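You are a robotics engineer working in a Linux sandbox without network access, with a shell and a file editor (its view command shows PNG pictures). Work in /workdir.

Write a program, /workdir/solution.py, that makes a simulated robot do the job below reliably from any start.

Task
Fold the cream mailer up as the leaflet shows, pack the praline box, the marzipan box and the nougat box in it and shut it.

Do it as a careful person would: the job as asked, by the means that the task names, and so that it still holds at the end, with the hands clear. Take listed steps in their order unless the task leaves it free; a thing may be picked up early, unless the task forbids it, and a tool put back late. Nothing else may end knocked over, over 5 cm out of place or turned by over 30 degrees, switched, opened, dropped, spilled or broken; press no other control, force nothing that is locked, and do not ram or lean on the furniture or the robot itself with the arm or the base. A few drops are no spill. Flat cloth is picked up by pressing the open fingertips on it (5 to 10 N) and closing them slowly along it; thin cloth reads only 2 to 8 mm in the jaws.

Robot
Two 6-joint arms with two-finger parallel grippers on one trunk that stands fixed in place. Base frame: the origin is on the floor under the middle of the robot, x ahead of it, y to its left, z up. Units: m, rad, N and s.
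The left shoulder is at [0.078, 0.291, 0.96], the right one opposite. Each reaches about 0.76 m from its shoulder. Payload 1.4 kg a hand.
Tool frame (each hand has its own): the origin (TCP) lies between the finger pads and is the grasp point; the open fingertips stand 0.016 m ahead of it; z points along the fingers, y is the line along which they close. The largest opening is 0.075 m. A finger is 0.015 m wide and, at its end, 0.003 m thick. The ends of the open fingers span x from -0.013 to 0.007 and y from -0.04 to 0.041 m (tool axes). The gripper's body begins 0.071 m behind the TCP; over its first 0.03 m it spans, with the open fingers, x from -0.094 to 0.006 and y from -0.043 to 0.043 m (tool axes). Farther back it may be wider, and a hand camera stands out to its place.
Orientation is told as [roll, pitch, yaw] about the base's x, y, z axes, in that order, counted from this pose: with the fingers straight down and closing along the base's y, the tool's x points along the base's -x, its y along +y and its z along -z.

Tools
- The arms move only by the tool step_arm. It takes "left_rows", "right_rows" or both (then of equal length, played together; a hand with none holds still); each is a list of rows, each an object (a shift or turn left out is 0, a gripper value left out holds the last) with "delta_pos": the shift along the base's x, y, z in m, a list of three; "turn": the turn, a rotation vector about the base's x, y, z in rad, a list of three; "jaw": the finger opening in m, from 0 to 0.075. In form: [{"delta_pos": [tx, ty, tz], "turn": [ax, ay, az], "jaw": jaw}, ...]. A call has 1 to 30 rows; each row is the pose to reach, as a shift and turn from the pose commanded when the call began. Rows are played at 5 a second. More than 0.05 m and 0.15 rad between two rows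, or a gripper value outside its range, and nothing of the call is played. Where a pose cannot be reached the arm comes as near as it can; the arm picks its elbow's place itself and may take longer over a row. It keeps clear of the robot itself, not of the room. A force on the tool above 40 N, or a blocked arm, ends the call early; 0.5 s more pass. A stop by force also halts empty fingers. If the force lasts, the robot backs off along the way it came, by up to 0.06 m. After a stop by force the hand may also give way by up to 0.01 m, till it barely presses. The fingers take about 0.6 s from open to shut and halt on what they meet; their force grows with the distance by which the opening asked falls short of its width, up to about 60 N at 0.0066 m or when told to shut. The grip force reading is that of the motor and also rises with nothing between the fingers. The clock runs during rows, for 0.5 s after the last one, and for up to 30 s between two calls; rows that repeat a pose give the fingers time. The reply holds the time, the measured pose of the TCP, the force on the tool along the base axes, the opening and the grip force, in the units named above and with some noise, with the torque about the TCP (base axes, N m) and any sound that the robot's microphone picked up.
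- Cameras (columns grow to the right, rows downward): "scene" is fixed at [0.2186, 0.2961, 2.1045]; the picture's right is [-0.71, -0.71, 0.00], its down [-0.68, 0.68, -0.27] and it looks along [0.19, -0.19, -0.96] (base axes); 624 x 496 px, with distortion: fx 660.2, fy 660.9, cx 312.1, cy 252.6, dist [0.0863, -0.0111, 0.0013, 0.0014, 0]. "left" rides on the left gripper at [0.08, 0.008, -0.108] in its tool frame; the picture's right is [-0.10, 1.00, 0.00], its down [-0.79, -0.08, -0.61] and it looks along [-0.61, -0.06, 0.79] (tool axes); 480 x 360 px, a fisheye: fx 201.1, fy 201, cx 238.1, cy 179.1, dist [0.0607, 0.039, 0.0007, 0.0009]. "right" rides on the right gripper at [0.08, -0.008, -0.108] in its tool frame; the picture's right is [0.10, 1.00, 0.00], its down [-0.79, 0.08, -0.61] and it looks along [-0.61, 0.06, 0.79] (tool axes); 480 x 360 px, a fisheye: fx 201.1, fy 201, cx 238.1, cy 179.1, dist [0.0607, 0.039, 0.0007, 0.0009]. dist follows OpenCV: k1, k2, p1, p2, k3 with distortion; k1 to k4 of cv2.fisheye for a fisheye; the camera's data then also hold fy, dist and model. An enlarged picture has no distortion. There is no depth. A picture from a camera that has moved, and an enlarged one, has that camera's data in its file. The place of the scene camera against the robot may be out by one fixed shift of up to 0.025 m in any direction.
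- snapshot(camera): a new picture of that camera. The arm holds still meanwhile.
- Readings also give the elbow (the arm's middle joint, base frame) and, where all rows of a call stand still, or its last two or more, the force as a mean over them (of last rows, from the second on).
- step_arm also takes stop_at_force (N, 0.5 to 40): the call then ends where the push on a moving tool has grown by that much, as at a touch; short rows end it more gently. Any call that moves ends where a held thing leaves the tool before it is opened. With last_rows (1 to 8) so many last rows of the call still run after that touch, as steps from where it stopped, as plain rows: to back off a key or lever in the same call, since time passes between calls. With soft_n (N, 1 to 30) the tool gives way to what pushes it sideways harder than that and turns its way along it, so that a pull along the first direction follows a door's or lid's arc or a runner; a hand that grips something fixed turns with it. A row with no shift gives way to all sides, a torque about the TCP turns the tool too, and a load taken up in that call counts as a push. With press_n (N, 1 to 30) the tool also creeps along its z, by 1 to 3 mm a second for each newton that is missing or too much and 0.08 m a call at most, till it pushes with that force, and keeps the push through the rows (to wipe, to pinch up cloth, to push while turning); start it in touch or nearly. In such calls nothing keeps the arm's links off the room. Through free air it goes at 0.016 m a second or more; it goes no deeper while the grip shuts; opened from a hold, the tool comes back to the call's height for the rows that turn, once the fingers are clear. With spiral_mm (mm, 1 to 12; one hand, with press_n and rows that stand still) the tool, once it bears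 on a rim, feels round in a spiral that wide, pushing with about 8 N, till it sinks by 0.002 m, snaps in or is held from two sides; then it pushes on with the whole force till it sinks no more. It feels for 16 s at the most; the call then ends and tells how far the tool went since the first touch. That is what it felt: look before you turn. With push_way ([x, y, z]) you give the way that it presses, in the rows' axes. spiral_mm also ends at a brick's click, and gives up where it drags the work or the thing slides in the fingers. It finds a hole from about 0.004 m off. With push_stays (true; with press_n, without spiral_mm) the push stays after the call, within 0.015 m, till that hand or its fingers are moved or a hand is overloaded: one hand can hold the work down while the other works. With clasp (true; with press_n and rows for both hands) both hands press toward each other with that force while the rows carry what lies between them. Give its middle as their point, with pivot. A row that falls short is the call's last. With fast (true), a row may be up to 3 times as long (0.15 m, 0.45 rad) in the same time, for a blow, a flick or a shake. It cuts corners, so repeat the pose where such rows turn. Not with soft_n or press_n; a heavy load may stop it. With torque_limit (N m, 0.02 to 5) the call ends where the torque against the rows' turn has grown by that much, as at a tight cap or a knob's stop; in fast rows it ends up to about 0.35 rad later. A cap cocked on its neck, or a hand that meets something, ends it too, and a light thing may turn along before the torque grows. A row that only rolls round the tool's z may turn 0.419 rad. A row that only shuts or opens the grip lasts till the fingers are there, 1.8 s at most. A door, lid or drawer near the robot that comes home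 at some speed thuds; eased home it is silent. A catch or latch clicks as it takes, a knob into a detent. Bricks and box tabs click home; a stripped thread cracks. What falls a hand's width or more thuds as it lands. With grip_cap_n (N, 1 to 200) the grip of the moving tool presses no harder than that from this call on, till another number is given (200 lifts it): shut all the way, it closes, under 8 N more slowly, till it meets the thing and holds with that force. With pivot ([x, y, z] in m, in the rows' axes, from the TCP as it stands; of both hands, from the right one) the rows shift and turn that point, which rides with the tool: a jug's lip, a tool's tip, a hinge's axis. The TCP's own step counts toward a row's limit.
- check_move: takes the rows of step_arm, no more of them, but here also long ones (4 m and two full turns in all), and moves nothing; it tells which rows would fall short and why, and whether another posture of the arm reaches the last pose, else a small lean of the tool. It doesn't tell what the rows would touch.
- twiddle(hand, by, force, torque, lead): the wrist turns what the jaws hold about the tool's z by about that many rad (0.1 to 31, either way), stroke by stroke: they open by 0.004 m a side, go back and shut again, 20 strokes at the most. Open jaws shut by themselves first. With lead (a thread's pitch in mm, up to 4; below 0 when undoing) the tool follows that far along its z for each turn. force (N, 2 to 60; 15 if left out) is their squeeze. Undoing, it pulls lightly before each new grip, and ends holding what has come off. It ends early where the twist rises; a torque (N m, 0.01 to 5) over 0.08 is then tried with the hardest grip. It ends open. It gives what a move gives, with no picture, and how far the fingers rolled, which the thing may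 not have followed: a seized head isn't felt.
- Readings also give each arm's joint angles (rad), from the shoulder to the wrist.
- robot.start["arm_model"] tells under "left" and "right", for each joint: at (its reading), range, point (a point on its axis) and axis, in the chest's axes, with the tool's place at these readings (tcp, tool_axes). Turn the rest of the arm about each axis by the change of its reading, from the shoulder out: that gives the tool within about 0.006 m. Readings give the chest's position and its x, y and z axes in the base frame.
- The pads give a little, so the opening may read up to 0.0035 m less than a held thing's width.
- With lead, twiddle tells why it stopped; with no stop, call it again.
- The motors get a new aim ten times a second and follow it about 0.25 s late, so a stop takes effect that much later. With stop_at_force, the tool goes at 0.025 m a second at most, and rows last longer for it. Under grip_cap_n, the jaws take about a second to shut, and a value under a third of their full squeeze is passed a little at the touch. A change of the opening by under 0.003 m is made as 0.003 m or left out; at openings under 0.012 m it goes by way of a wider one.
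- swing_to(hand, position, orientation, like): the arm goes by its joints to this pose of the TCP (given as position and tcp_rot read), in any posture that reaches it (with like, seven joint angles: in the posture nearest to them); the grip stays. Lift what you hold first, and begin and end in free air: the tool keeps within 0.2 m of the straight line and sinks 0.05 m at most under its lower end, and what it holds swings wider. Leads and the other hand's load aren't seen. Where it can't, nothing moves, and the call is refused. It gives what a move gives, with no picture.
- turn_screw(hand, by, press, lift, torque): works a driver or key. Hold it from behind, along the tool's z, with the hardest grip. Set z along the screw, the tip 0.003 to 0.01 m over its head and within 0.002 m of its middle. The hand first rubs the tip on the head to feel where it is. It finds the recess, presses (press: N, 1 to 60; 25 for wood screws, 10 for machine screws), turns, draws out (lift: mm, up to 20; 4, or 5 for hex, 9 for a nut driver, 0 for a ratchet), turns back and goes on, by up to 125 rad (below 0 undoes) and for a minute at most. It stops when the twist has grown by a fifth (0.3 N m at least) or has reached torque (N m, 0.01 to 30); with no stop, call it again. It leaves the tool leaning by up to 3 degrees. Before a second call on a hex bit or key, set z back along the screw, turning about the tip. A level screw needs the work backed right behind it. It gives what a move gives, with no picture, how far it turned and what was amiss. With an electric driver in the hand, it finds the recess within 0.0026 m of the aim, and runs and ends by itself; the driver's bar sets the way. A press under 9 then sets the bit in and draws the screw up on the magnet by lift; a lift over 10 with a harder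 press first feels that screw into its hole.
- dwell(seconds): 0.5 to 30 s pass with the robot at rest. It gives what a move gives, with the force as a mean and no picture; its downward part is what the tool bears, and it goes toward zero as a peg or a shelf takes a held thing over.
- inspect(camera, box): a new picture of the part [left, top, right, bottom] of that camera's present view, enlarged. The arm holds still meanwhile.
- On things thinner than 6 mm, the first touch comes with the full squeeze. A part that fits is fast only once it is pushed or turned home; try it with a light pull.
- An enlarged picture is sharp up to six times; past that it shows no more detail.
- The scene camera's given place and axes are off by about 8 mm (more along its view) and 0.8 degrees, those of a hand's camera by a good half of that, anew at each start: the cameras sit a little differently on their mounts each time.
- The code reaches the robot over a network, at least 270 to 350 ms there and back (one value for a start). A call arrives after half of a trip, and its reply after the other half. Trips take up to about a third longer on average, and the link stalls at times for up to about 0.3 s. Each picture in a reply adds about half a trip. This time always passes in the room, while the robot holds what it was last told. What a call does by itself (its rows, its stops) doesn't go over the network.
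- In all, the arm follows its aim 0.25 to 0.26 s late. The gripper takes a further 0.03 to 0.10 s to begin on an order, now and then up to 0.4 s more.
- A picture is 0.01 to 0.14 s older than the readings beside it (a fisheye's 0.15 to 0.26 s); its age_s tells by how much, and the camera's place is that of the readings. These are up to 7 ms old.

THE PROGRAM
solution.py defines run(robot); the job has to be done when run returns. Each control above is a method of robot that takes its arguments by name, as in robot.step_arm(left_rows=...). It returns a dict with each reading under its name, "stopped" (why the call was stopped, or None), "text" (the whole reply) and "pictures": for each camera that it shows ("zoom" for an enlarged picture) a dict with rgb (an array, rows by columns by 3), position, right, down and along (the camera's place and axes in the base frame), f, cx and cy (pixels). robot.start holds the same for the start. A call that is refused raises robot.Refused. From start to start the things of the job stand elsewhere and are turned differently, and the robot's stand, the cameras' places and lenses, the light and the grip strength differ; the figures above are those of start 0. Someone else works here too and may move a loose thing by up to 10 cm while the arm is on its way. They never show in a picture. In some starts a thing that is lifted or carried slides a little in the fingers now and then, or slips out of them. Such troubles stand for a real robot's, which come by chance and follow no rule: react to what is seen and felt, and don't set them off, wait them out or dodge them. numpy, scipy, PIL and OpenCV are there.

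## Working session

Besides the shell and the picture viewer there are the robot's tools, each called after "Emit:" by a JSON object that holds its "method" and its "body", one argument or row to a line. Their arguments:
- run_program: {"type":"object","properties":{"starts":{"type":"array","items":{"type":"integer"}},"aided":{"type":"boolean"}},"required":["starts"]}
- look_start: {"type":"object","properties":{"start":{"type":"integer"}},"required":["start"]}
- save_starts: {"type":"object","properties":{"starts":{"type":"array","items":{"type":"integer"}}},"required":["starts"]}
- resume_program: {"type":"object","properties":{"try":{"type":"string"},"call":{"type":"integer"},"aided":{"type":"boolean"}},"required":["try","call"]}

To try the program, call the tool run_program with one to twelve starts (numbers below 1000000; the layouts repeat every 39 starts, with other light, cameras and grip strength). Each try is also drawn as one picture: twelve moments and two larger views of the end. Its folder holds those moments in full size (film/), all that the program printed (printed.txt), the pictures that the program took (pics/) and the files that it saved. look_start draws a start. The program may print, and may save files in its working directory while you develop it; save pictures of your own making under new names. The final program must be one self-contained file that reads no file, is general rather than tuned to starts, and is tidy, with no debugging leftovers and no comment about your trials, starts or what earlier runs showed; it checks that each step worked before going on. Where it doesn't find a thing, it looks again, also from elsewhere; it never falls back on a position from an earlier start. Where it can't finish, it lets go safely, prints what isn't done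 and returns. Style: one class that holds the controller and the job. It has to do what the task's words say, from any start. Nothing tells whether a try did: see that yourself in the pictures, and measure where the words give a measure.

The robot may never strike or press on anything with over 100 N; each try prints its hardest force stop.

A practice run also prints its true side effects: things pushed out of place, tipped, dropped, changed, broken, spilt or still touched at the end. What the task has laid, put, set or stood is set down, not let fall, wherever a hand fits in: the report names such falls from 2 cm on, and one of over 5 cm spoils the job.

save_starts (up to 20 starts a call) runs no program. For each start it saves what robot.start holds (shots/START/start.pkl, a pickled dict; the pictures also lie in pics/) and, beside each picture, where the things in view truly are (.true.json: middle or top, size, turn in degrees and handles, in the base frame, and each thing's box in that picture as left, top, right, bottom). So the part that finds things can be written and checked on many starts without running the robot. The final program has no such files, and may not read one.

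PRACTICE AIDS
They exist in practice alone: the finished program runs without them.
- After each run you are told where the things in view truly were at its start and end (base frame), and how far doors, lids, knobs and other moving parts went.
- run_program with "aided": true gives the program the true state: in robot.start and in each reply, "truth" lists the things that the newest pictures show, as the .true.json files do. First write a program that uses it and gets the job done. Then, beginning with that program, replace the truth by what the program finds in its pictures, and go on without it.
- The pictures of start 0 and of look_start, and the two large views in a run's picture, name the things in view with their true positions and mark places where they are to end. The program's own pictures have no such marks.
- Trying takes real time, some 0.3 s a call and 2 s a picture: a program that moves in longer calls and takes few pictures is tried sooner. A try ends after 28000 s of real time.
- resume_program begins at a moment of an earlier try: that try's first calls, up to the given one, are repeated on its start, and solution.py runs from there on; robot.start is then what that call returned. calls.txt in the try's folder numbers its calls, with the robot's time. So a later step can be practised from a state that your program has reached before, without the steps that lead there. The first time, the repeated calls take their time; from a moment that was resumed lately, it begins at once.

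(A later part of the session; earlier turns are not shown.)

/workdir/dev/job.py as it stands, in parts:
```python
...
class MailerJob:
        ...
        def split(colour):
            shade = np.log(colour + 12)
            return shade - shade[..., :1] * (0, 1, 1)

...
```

View /tmp/m111.png

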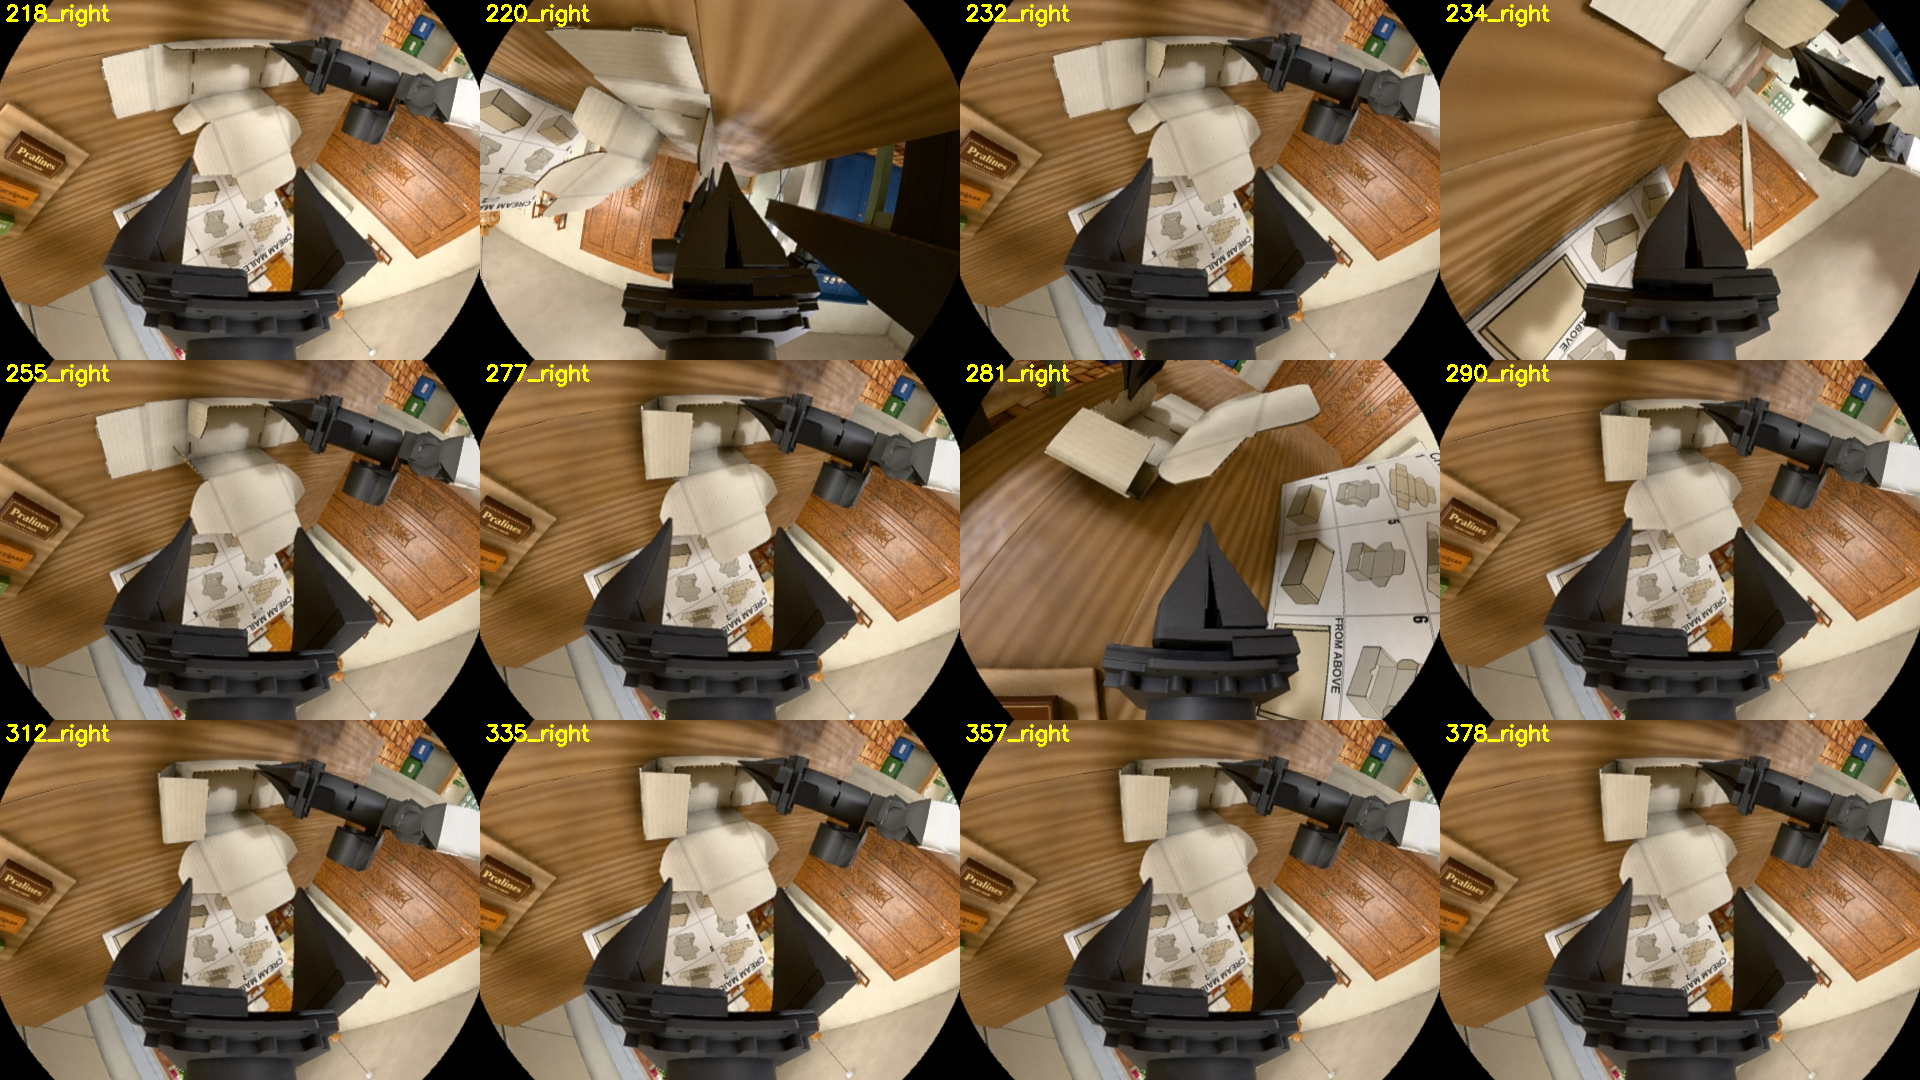

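View /tmp/m115.png

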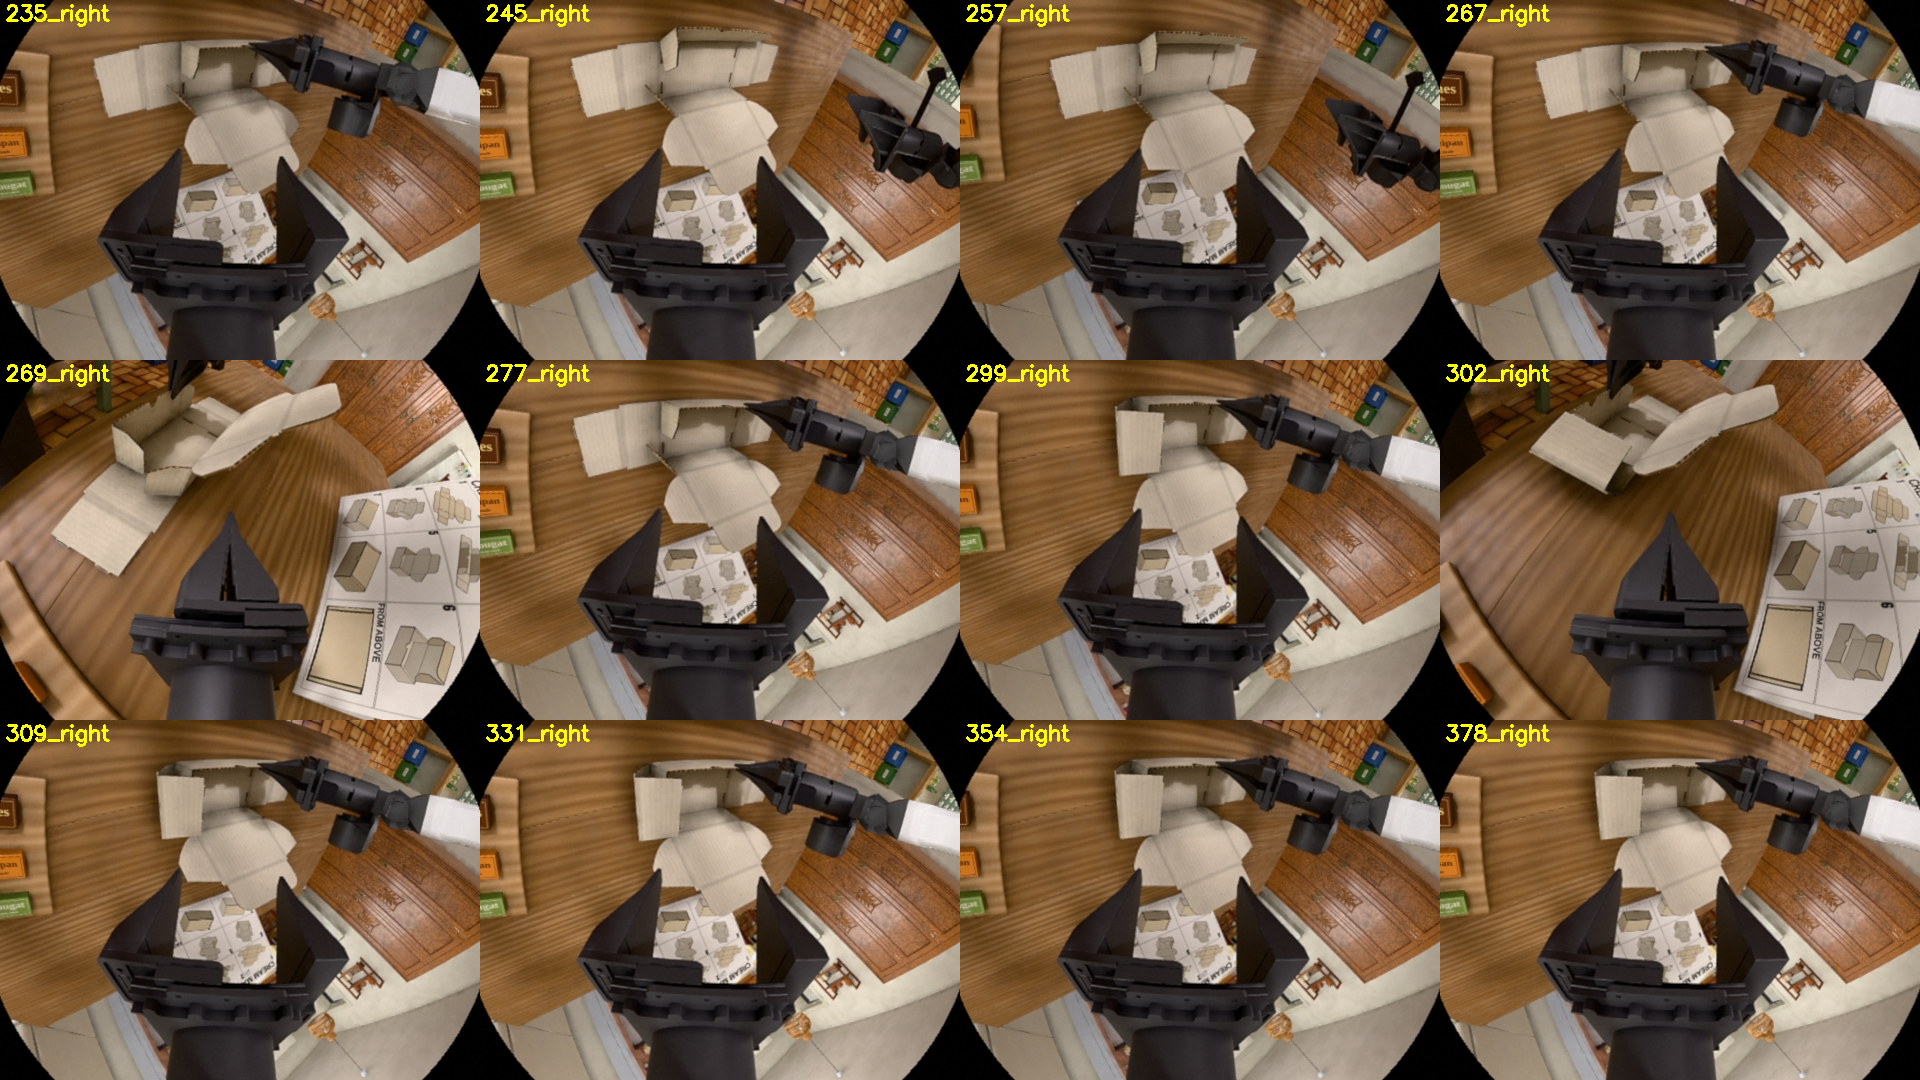

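```bash
cd /workdir && python3 - <<'EOF'
import cv2,glob,numpy as np,re
rows=[]
def pics(s):
    d=f'/workdir/runs/072_start{s}'; snaps=[(int(l.split()[0]),float(l.split()[1])) for l in open(d+'/calls.txt') if 'snapshot' in l]
    F=sorted(f for f in glob.glob(d+'/pics/*.png'))
    return d,snaps,F
for s in range(110,120):
    d,snaps,F=pics(s); T=open(d+'/printed.txt').read()
    t=[float(x) for x in re.findall(r'(\d+) s: rolling the right',T)][0]
    F=F[len(F)-len(snaps):]
    k=min(range(len(snaps)),key=lambda i:abs(snaps[i][1]-t))
    print(s,len(F),len(snaps),[(f[-13:-4],c) for f,c in zip(F[k:k+4],snaps[k:k+4])])
    rows.append([cv2.putText(cv2.resize(cv2.imread(F[j])[0:200,70:330],None,fx=1.5,fy=1.5,interpolation=cv2.INTER_CUBIC),f'{s} {F[j][-13:-10]}',(5,20),0,.7,(0,255,255),2) for j in (k,k+1,k+2)])
cv2.imwrite('/tmp/m.png',np.vstack([np.hstack([rows[i+5*h][j] for i in range(5)]) for h in (0,1) for j in (0,2)]))
EOF
```

```text
110 128 128 [('250_right', (209, 683.7)), ('254_right', (212, 693.3)), ('263_right', (221, 715.9)), ('278_right', (235, 763.6))]
111 67 67 [('255_right', (215, 679.3)), ('277_right', (236, 753.9)), ('281_right', (239, 764.8)), ('290_right', (248, 787.2))]
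112 97 97 [('218_right', (178, 570.2)), ('221_right', (180, 577.1)), ('230_right', (189, 598.3)), ('246_right', (203, 646.1))]
113 111 111 [('280_right', (236, 747.7)), ('282_right', (238, 754.6)), ('290_right', (245, 772.9)), ('309_right', (263, 835.8))]
114 100 100 [('223_right', (184, 584.9)), ('225_right', (186, 591.9)), ('232_right', (192, 608.8)), ('247_right', (206, 656.8))]
115 65 65 [('227_right', (187, 573.6)), ('229_right', (189, 582.1)), ('235_right', (195, 599.5)), ('/244_left', (203, 621.1))]
116 116 116 [('235_right', (196, 624.6)), ('238_right', (198, 632.8)), ('247_right', (207, 654.4)), ('266_right', (224, 715.8))]
117 106 106 [('255_right', (215, 670.8)), ('257_right', (217, 679.1)), ('267_right', (226, 700.2)), ('282_right', (240, 748.6))]
118 110 110 [('250_right', (208, 654.0)), ('252_right', (210, 661.1)), ('260_right', (217, 679.5)), ('275_right', (231, 727.0))]
119 117 117 [('320_right', (273, 887.3)), ('322_right', (275, 894.7)), ('330_right', (283, 914.9)), ('345_right', (297, 964.3))]
```

View /tmp/m.png

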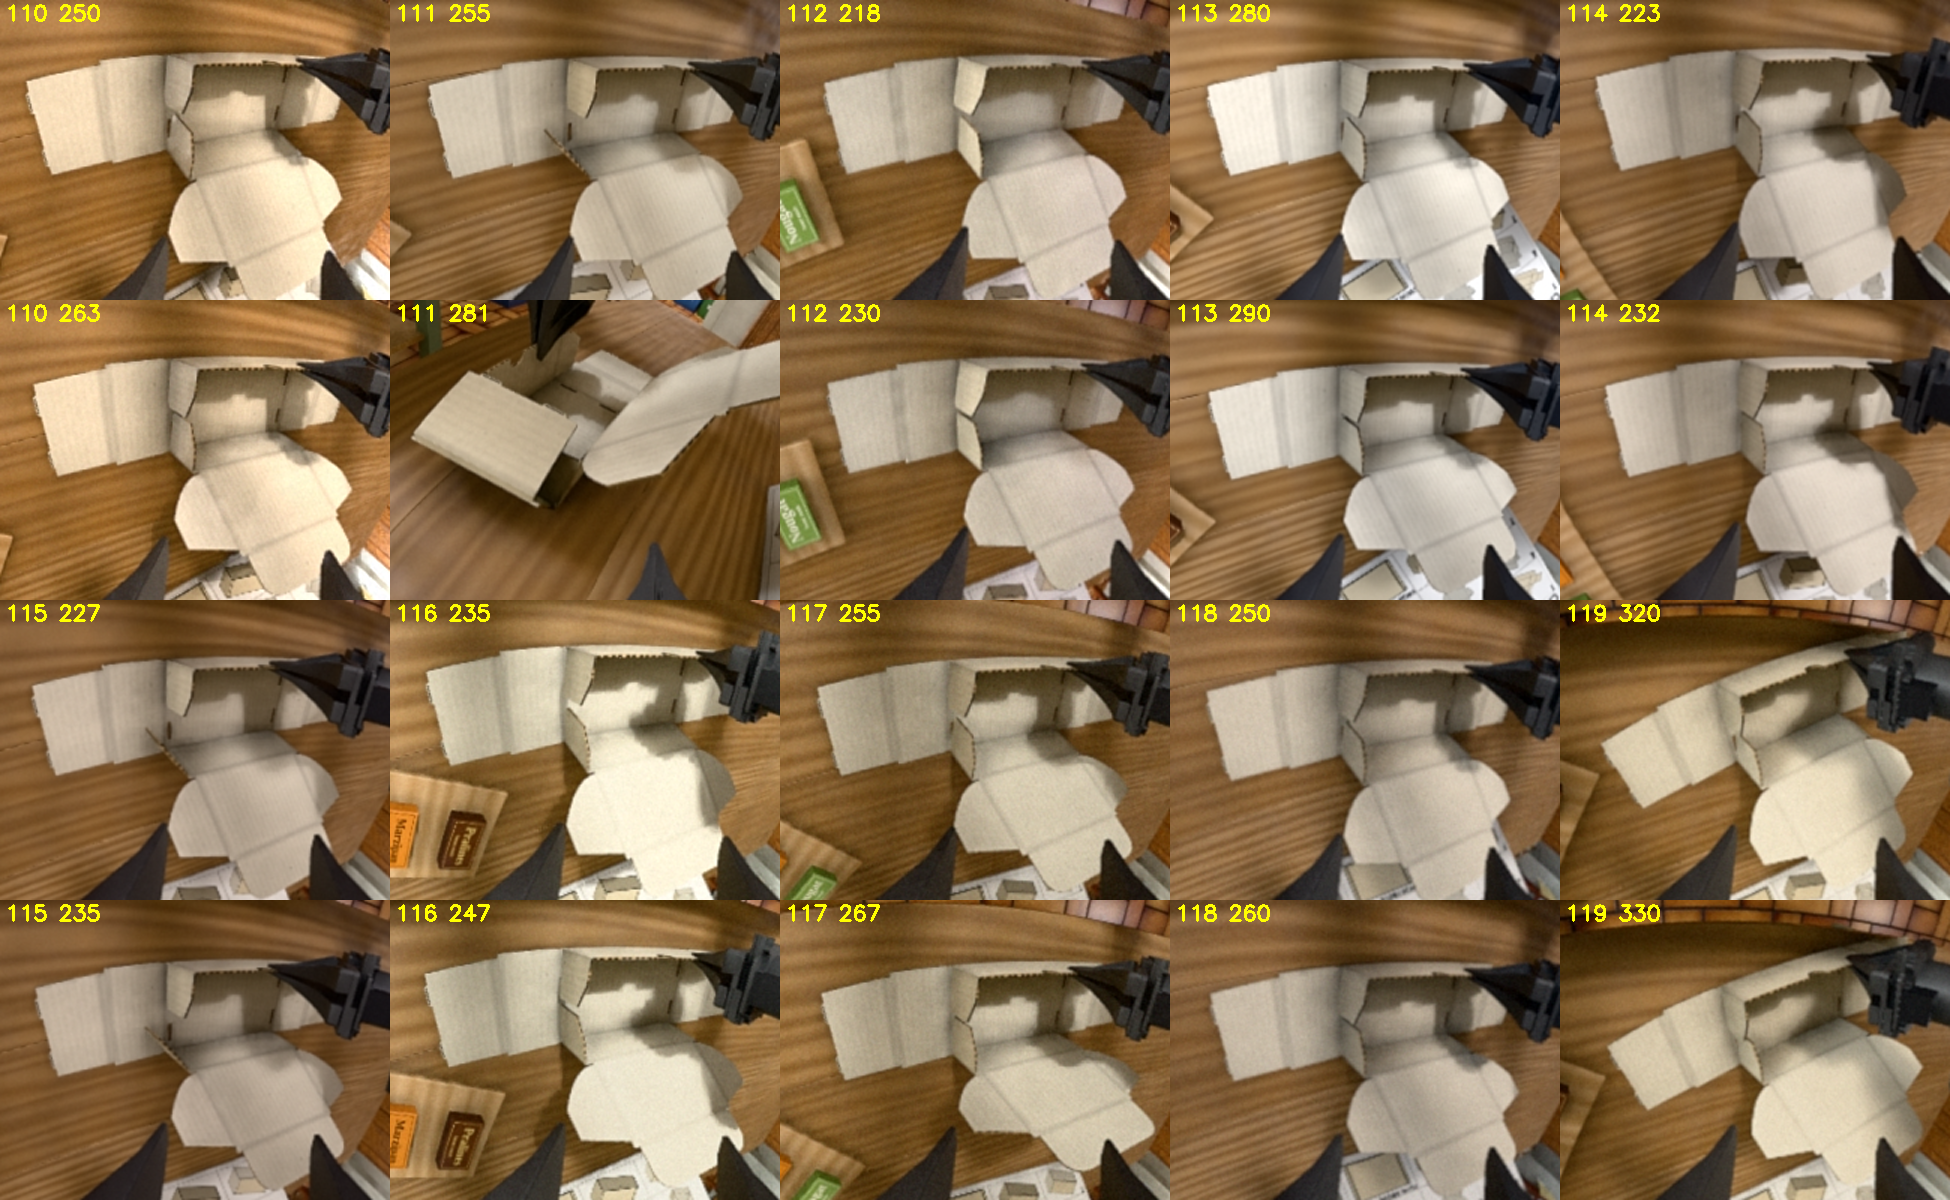

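```bash
cd /workdir && sed -n '/    def make_view/,/    def seat_camera/p;/    def edge_points/,/    def sweep/p;/    def loosen/,/    def top_view/p' dev/job.py; sed -n '/^def make_edges/,/^def make_cuboid/p' dev/job.py; cat dev/replay.py
```

```text
    def make_view(self, camera, picture):
        view = dict(picture, hand=camera if camera in HANDS else None, place=np.array(picture["position"]),
                    axes=turn(turn_of(np.c_[picture["right"], picture["down"], picture["along"]])))
        view["smooth"] = cv2.GaussianBlur(picture["rgb"].astype(np.float32), (0, 0), 0.7)
        if view["hand"]:
            axes = view["axes"] @ self.mount[camera][1].T
            view["q"] = self.inverse(camera, view["place"] - axes @ self.mount[camera][0], axes, self.last[camera]["q"])[0]
            view["jaw"] = self.reading[camera + "_width"]
            view["place"], view["axes"] = self.camera_pose(view, self.state)
        view["free"] = self.unhidden(view)
        return view

    def unhidden(self, view):
        """The pixels that neither the lens's rim nor an arm takes up."""
        free = np.zeros(view["rgb"].shape[:2], np.uint8)
        cv2.circle(free, (int(view["cx"]), int(view["cy"])), int(1.2 * view["f"]), 1, -1)
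        for hand in HANDS:
            points = self.body(hand, view["q"] if hand == view["hand"] else self.read_joints(hand), self.reading[hand + "_width"])
            glove, ahead = points[:len(HAND)], unit(points - view["place"]) @ view["axes"][:, 2] > 0
            parts = [HAND_SIDE[:, 1] > 0, HAND_SIDE[:, 1] < 0, (HAND_SIDE[:, 1] == 0) & (HAND[:, 0] < 0.01)]
            parts = [glove[part & ahead[:len(HAND)]] for part in parts]
            if hand != view["hand"]:
                parts += [glove[(HAND[:, 0] > 0.01) & ahead[:len(HAND)]], points[len(HAND):][ahead[len(HAND):]]]
            for part in parts:
                if len(part) > 2:
                    cv2.fillConvexPoly(free, cv2.convexHull(np.int32(project(view, part))), 0)
        return cv2.erode(free, np.ones((7, 7)), borderValue=0)

    def snap(self, camera):
        return self.make_view(camera, self.robot.snapshot(camera=camera)["pictures"][camera])

    def camera_pose(self, view, state):
        hand = view["hand"]
        place, axes = self.true_pose(hand, view["q"], state)
        twisted = axes @ turn(state[ARM[hand]][12:15])
        return place + axes @ TIP + twisted @ (self.lens[hand][0] - TIP), twisted @ self.lens[hand][1]

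    def seat_camera(self, hand, views):
    def edge_points(self, rots, shifts, eye, pick=slice(None)):
        """The edges of the faces that the eye sees and the outsides of the creases, with their directions along and outward."""
        rot, crease = rots[EDGE_PANEL[pick]], EDGE_CREASE[pick]
        points, along, out = (np.einsum("nij,nj->ni", rot, a[pick]) for a in (EDGE_POINT, EDGE_ALONG, EDGE_OUT))
        points += shifts[EDGE_PANEL[pick]]
        face = rot[:, :, 2] * np.sign(np.einsum("ni,ni->n", rot[:, :, 2], eye - points))[:, None]
        bend = out - np.einsum("nij,nj->ni", rots[PARENTS[EDGE_PANEL[pick]]], EDGE_OUT[pick])
        sharp = np.linalg.norm(bend, axis=1) > 0.6
        face[crease] = out[crease] = unit(bend[crease] + 1e-9)
        return points + HALF_CARD * face, along, out, sharp | ~crease

    @staticmethod
    def crossings(rots, shifts, eye, points):
        """For each panel and point, how far along the line from the eye to the point the panel is met."""
        origin = np.einsum("kji,kj->ki", rots, eye - shifts)[:, None]
        rays = np.einsum("kji,nj->kni", rots, points - eye)
        far = -origin[..., 2] / np.where(np.abs(rays[..., 2]) < 1e-9, 1e-9, rays[..., 2])
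        inside = covered(MASKS, origin[..., :2] + far[..., None] * rays[..., :2], np.arange(len(rots))[:, None])
        return np.where(inside & (far > 0), far, np.inf)

    def edges_in_sight(self, view, state, every=1):
        """Which edges the picture should show: their places, their pixels and outward directions, and how broad their panels look."""
        rots, shifts = self.frames(state)
        pick = np.arange(0, len(EDGE_PANEL), every)
        points, along, out, real = self.edge_points(rots, shifts, view["place"], pick)
        met = self.crossings(rots, shifts, view["place"], points)
        cut = np.flatnonzero(~EDGE_CREASE[pick])
        met[EDGE_PANEL[pick[cut]], cut] = np.inf
        seen = project(view, points)
        tangent = project(view, points + 0.001 * along) - seen
        normal = unit(tangent[:, ::-1] * (1, -1))
        side = ((project(view, points + 0.001 * out) - seen) * normal).sum(1)
        breadth = np.where(EDGE_CREASE[pick], 1, np.abs(side))
        good = real & (met.min(0) > 0.998) & (breadth > 0.06)
        normal[side < 0] *= -1
        return pick[good], points[good], seen[good], normal[good], breadth[good]

    @staticmethod
    def pixel_values(image, pixels, *index):
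        rows, cols = image.shape[-2:]
        return image[index + (np.clip(pixels[..., 1] + 0.5, 0, rows - 1).astype(int), np.clip(pixels[..., 0] + 0.5, 0, cols - 1).astype(int))]

    def match_edges(self, view, state, reach):
        """The pixels at which the expected edges are found, along their normals, and how many were looked for."""
        pick, _, seen, normal, _ = self.edges_in_sight(view, state)
        free = self.pixel_values(view["free"], seen) > 0
        pick, seen, normal = pick[free], seen[free], normal[free]
        if len(pick) == 0:
            return pick, seen, normal, 0
        steps = np.arange(-reach - 2, reach + 2.1, 0.5)
        pixels = seen[:, None] + steps[:, None] * normal[:, None]
        line = sum(sample(view["smooth"], pixels + d * normal[:, None, ::-1] * (1, -1)) for d in (-1.2, 0, 1.2)) / 3
        blue, steps, index = line[..., 2], steps[2:-2], np.arange(len(pick))
        drop = blue[:, :-4] - blue[:, 4:]
        strength = np.maximum(drop, -0.5 * drop) / (np.maximum(blue[:, :-4], blue[:, 4:]) + 15) * self.pixel_values(view["free"], pixels[:, 2:-2])
        best = np.clip(np.argmax(strength * np.exp(-0.5 * (steps / (reach + 1)) ** 2), 1), 1, len(steps) - 2)
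        drop *= np.sign(drop[index, best])[:, None]
        for _ in range(2):
            best = np.clip(best + np.argmax([drop[index, best + d] for d in (-1, 0, 1)], 0) - 1, 1, len(steps) - 2)
        a, b, c = (drop[index, best + d] for d in (-1, 0, 1))
        offset = steps[best] + 0.5 * np.clip(0.5 * (a - c) / np.minimum(a - 2 * b + c, -1e-3), -1, 1)
        good = strength[index, best] > 0.07
        return pick[good], (seen + offset[:, None] * normal)[good], normal[good], len(pick)

    @staticmethod
    def edge_maps(view, spread):
        """By the direction out of the card and by pixel, how much speaks for an edge within so many pixels."""
        shade, maps = np.log(cv2.GaussianBlur(view["smooth"][..., 2], (0, 0), 0.6) + 15), []
        across, down = (cv2.Sobel(shade, cv2.CV_32F, dx, 1 - dx) / 4 for dx in (1, 0))
        for angle in range(0, 360, 20):
            drop, slant = -across * cosd(angle) - down * sind(angle), np.abs(across * sind(angle) - down * cosd(angle))
            edge = np.float32(np.clip((np.maximum(drop, -0.5 * drop) - 0.8 * slant - 0.03) / 0.22, 0, 1) * view["free"])
            edge = cv2.GaussianBlur(cv2.dilate(edge, cv2.getStructuringElement(cv2.MORPH_ELLIPSE, (2 * spread + 1,) * 2)), (0, 0), spread / 2)
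            maps.append((edge - 0.6 * cv2.blur(edge, (41, 41)) - 0.1) * view["free"])
        return np.array(maps)

    def support(self, views, state, moves=np.zeros((1, 2))):
        """How much the pictures speak for each panel in this state, with the mailer shifted by each of these moves."""
        total = 0
        for view in views:
            pick, points, _, normal, breadth = self.edges_in_sight(view, state, 2)
            ways = np.round(np.arctan2(normal[:, 1], normal[:, 0]) * 9 / np.pi).astype(int) % 18
            pixels = project(view, points + np.c_[moves, 0 * moves[:, 0]][:, None])
            total += self.pixel_values(view["maps"], pixels, ways) * np.minimum(breadth / 0.25, 1) @ np.eye(len(NAMES))[EDGE_PANEL[pick]]
        return total

    def search(self, views):
        """Find the place and the loose creases' angles roughly, within what is allowed for them."""
        spread, mean, state = np.sqrt(np.diag(self.cov)), self.state, self.state.copy()

        def around(k, step):
            return mean[k] + step * np.arange(-int(3 * spread[k] / step), int(3 * spread[k] / step) + 1)

        for size, step, angle in ((3, 0.005, 0.06), (2, 0.003, 0.035)):
            for view in views:
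                view["maps"] = self.edge_maps(view, size)
            spots, best = np.array(list(product(around(PLACE.start, step), around(PLACE.start + 1, step)))), -np.inf
            yaws = around(PLACE.stop - 1, angle)
            if size == 2:
                spots, yaws = spots[np.abs(spots - state[PLACE][:2]).max(1) < 0.012], yaws[np.abs(yaws - state[PLACE][2]) < 0.12]
            trial = state.copy()
            for trial[PLACE.stop - 1] in yaws:
                doubt = (((np.c_[spots, np.full(len(spots), trial[PLACE][2])] - mean[PLACE]) / spread[PLACE]) ** 2).sum(1)
                scores = self.support(views, trial, spots - trial[PLACE][:2]).sum(1) - doubt
                if scores.max() > best:
                    best, state[PLACE] = scores.max(), (*spots[scores.argmax()], trial[PLACE][2])
            for k in FOLD.start + np.flatnonzero(spread[FOLD] > 0.03):
                angles, scores = np.unique(np.clip(around(k, angle), min(LEAST[k - FOLD.start], mean[k]), max(MOST_ANGLE, mean[k]))), []
                trust = 9 * (NAMES[k - FOLD.start] in FLAPS and "back" in self.latched)
                for state[k] in angles:
                    off = (state[k] - mean[k]) ** 2
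                    scores.append(self.support(views, state).sum() - 0.7 * off / spread[k] ** 2 - min(90 * off, trust))
                state[k] = angles[np.argmax(scores)]
        return state

    def sweep(self, views):
    def loosen(self, shift, yaw, folds=np.zeros(len(NAMES))):
        """Allow for what may have moved since the last picture, in mm and degrees."""
        self.cov += np.diag(np.r_[np.zeros(PLACE.start), shift / 1000, shift / 1000, np.radians(np.r_[yaw, folds])] ** 2)

    def track(self, views, reaches=(4, 3, 2, 2), start=None):
        """Refine the whole estimate on these pictures; gives the share of the expected edges that fit."""
        mean, cov = self.state.copy(), self.cov.copy()
        for view in views:
            block = np.arange(len(mean))[ARM[view["hand"]]]
            mean[block[15:]] = cov[block[15:]] = cov[:, block[15:]] = 0
            cov[block, block] += (ARM_SPREAD * np.where(np.arange(21) < 15, 0.02, 1)) ** 2
        state, prior = (mean if start is None else start).copy(), np.linalg.inv(cov)
        for reach in reaches:
            for view in views:
                view["place"], view["axes"] = self.camera_pose(view, state)
                view["twists"] = self.camera_twists(view, state)
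            matches, scale = [self.match_edges(view, state, reach) for view in views], max(reach / 4, 0.6)
            for _ in range(3):
                info, pull, misses = prior.copy(), prior @ (state - mean), []
                for view, match in zip(views, matches):
                    view["place"], view["axes"] = self.camera_pose(view, state)
                    miss, jac = self.edge_system(view, state, match)
                    weight = 1 / (1 + (miss / scale) ** 2) ** 2 / (2.5 * scale) ** 2
                    info += jac.T * weight @ jac
                    pull += jac.T @ (weight * miss)
                    misses.append(miss)
                state -= np.linalg.solve(info, pull)
        self.state, self.cov = state, np.linalg.inv(info)
        return (np.abs(np.concatenate(misses)) < 1).sum() / max(60, sum(match[3] for match in matches))

    def top_view(self, view, height, pitch):
def make_edges():
    """Points along the cut edges and the creases: panel, whether on a crease, place, direction along and out of the panel."""
    found = []
    for k, outline in [(k, PANELS[name][3]) for k, name in enumerate(NAMES)] + [(0, slot) for slot in SLOTS]:
        corners = np.array(outline, float) / 1000
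        for a, b in zip(corners, np.roll(corners, -1, 0)):
            along, count = unit(b - a), round(np.linalg.norm(b - a) / 0.0035)
            for i in range(count):
                point = a + (b - a) * (i + 0.5) / count
                for out in (along[::-1] * (1, -1), along[::-1] * (-1, 1)):
                    crease = k > 0 and abs((point - HINGES[k, :2]) @ out) < 1e-6 and out @ outer_edge(NAMES[k])[0][:2] < -0.99
                    if crease or covered(BLANK, point - 0.0012 * out) and not covered(BLANK, point + 0.0009 * out):
                        found.append((k, crease, *point, 0, *along, 0, *out, 0))
    found = np.array(found)
    return found[:, 0].astype(int), found[:, 1] > 0, found[:, 2:5], found[:, 5:8], found[:, 8:]


def make_cuboid():
import sys,json; sys.path.insert(0,'/workdir/dev')
from exp import *
from PIL import Image
def load(run):
    """log entries; snapshots get 'pic' (dict) and 'file'"""
    d=(glob.glob(f'/workdir/runs/{run}') or sorted(glob.glob(f'/workdir/runs/{run}*')))[0]; L=readlog(d+'/log.pkl'); files=[f for f in sorted(glob.glob(d+'/pics/*.png')) if not f.split('/')[-1].startswith('000')]
    shots=[e for e in L if e['name'] in('snapshot','inspect')]; files=files[len(files)-len(shots):]
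    for e,f in zip(shots,files):
        e['file']=f; e['cam']=f[:-4].split('_')[-1]
    return d,L
def picture(e):
    p=json.load(open(e['file'][:-4]+'.json')); p['rgb']=np.array(Image.open(e['file']).convert('RGB')); return p
def job_at(d,e,cls=MailerJob):
    J=cls.__new__(cls); J.__dict__.update(e['all'] if 'all' in e else pickle.load(open(sorted(glob.glob(d+'/*.pkl')+glob.glob('/workdir/runs/*_'+d.split('_')[-1]+'/*.pkl'),key=lambda f:'log.pkl' in f)[0],'rb')))
    J.state=e['state'].copy(); J.lens=e['lens']; J.last=e['last']; J.reading=e['reading']; J.T=e['T']; J.blocks=J.blocks if isinstance(J.blocks,dict) else {}
    if e['cov'] is not None: J.cov=e['cov'].astype(float)
    return J
def overlay(J,v,scale=2,box=None,title='',state=None,extra=()):
    im=cv2.resize(v['rgb'],None,fx=scale,fy=scale,interpolation=cv2.INTER_CUBIC); rots,shifts=J.frames(state)
    pts=J.edges_in_sight(v,J.state if state is None else state)[1]
    if 'free' in v: im=np.uint8(im*(.6+.4*cv2.resize(v['free'],im.shape[1::-1]))[...,None])
    def dot(P,c):
        for x,y in (project(v,P)+.5)*scale-.5:
            if 0<=x<im.shape[1] and 0<=y<im.shape[0]: cv2.circle(im,(int(x*16),int(y*16)),14,c,-1,cv2.LINE_AA,4)
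    dot(pts,(255,0,0))
    if v.get('hand'):
        h=v['hand']; R=v['axes']@J.lens[h][1].T; p=v['place']-R@J.lens[h][0]; w=v['jaw']*500
        F=np.array([(6.5,s*(w+np.interp(z,(-40,-11,16),(18.6,6.6,1.9))),z) for s in(1,-1) for z in range(16,-41,-4)])/1000; dot(p+F@R.T,(0,255,0))
    for P,c in extra: dot(P,c)
    if box: im=im[box[1]*scale:box[3]*scale,box[0]*scale:box[2]*scale]
    im=np.ascontiguousarray(im); cv2.putText(im,title,(4,14),0,.5,(255,255,0),1,cv2.LINE_AA); return im
def sheet(ims,cols,w=None):
    if w: ims=[cv2.resize(i,(w,int(i.shape[0]*w/i.shape[1])),interpolation=cv2.INTER_AREA) for i in ims]
    H=max(i.shape[0] for i in ims); W=max(i.shape[1] for i in ims); o=np.zeros((H*-(-len(ims)//cols),W*cols,3),np.uint8)
    for k,i in enumerate(ims): o[k//cols*H:k//cols*H+i.shape[0],k%cols*W:k%cols*W+i.shape[1]]=i
    Image.fromarray(o).save('/tmp/m.png')
```

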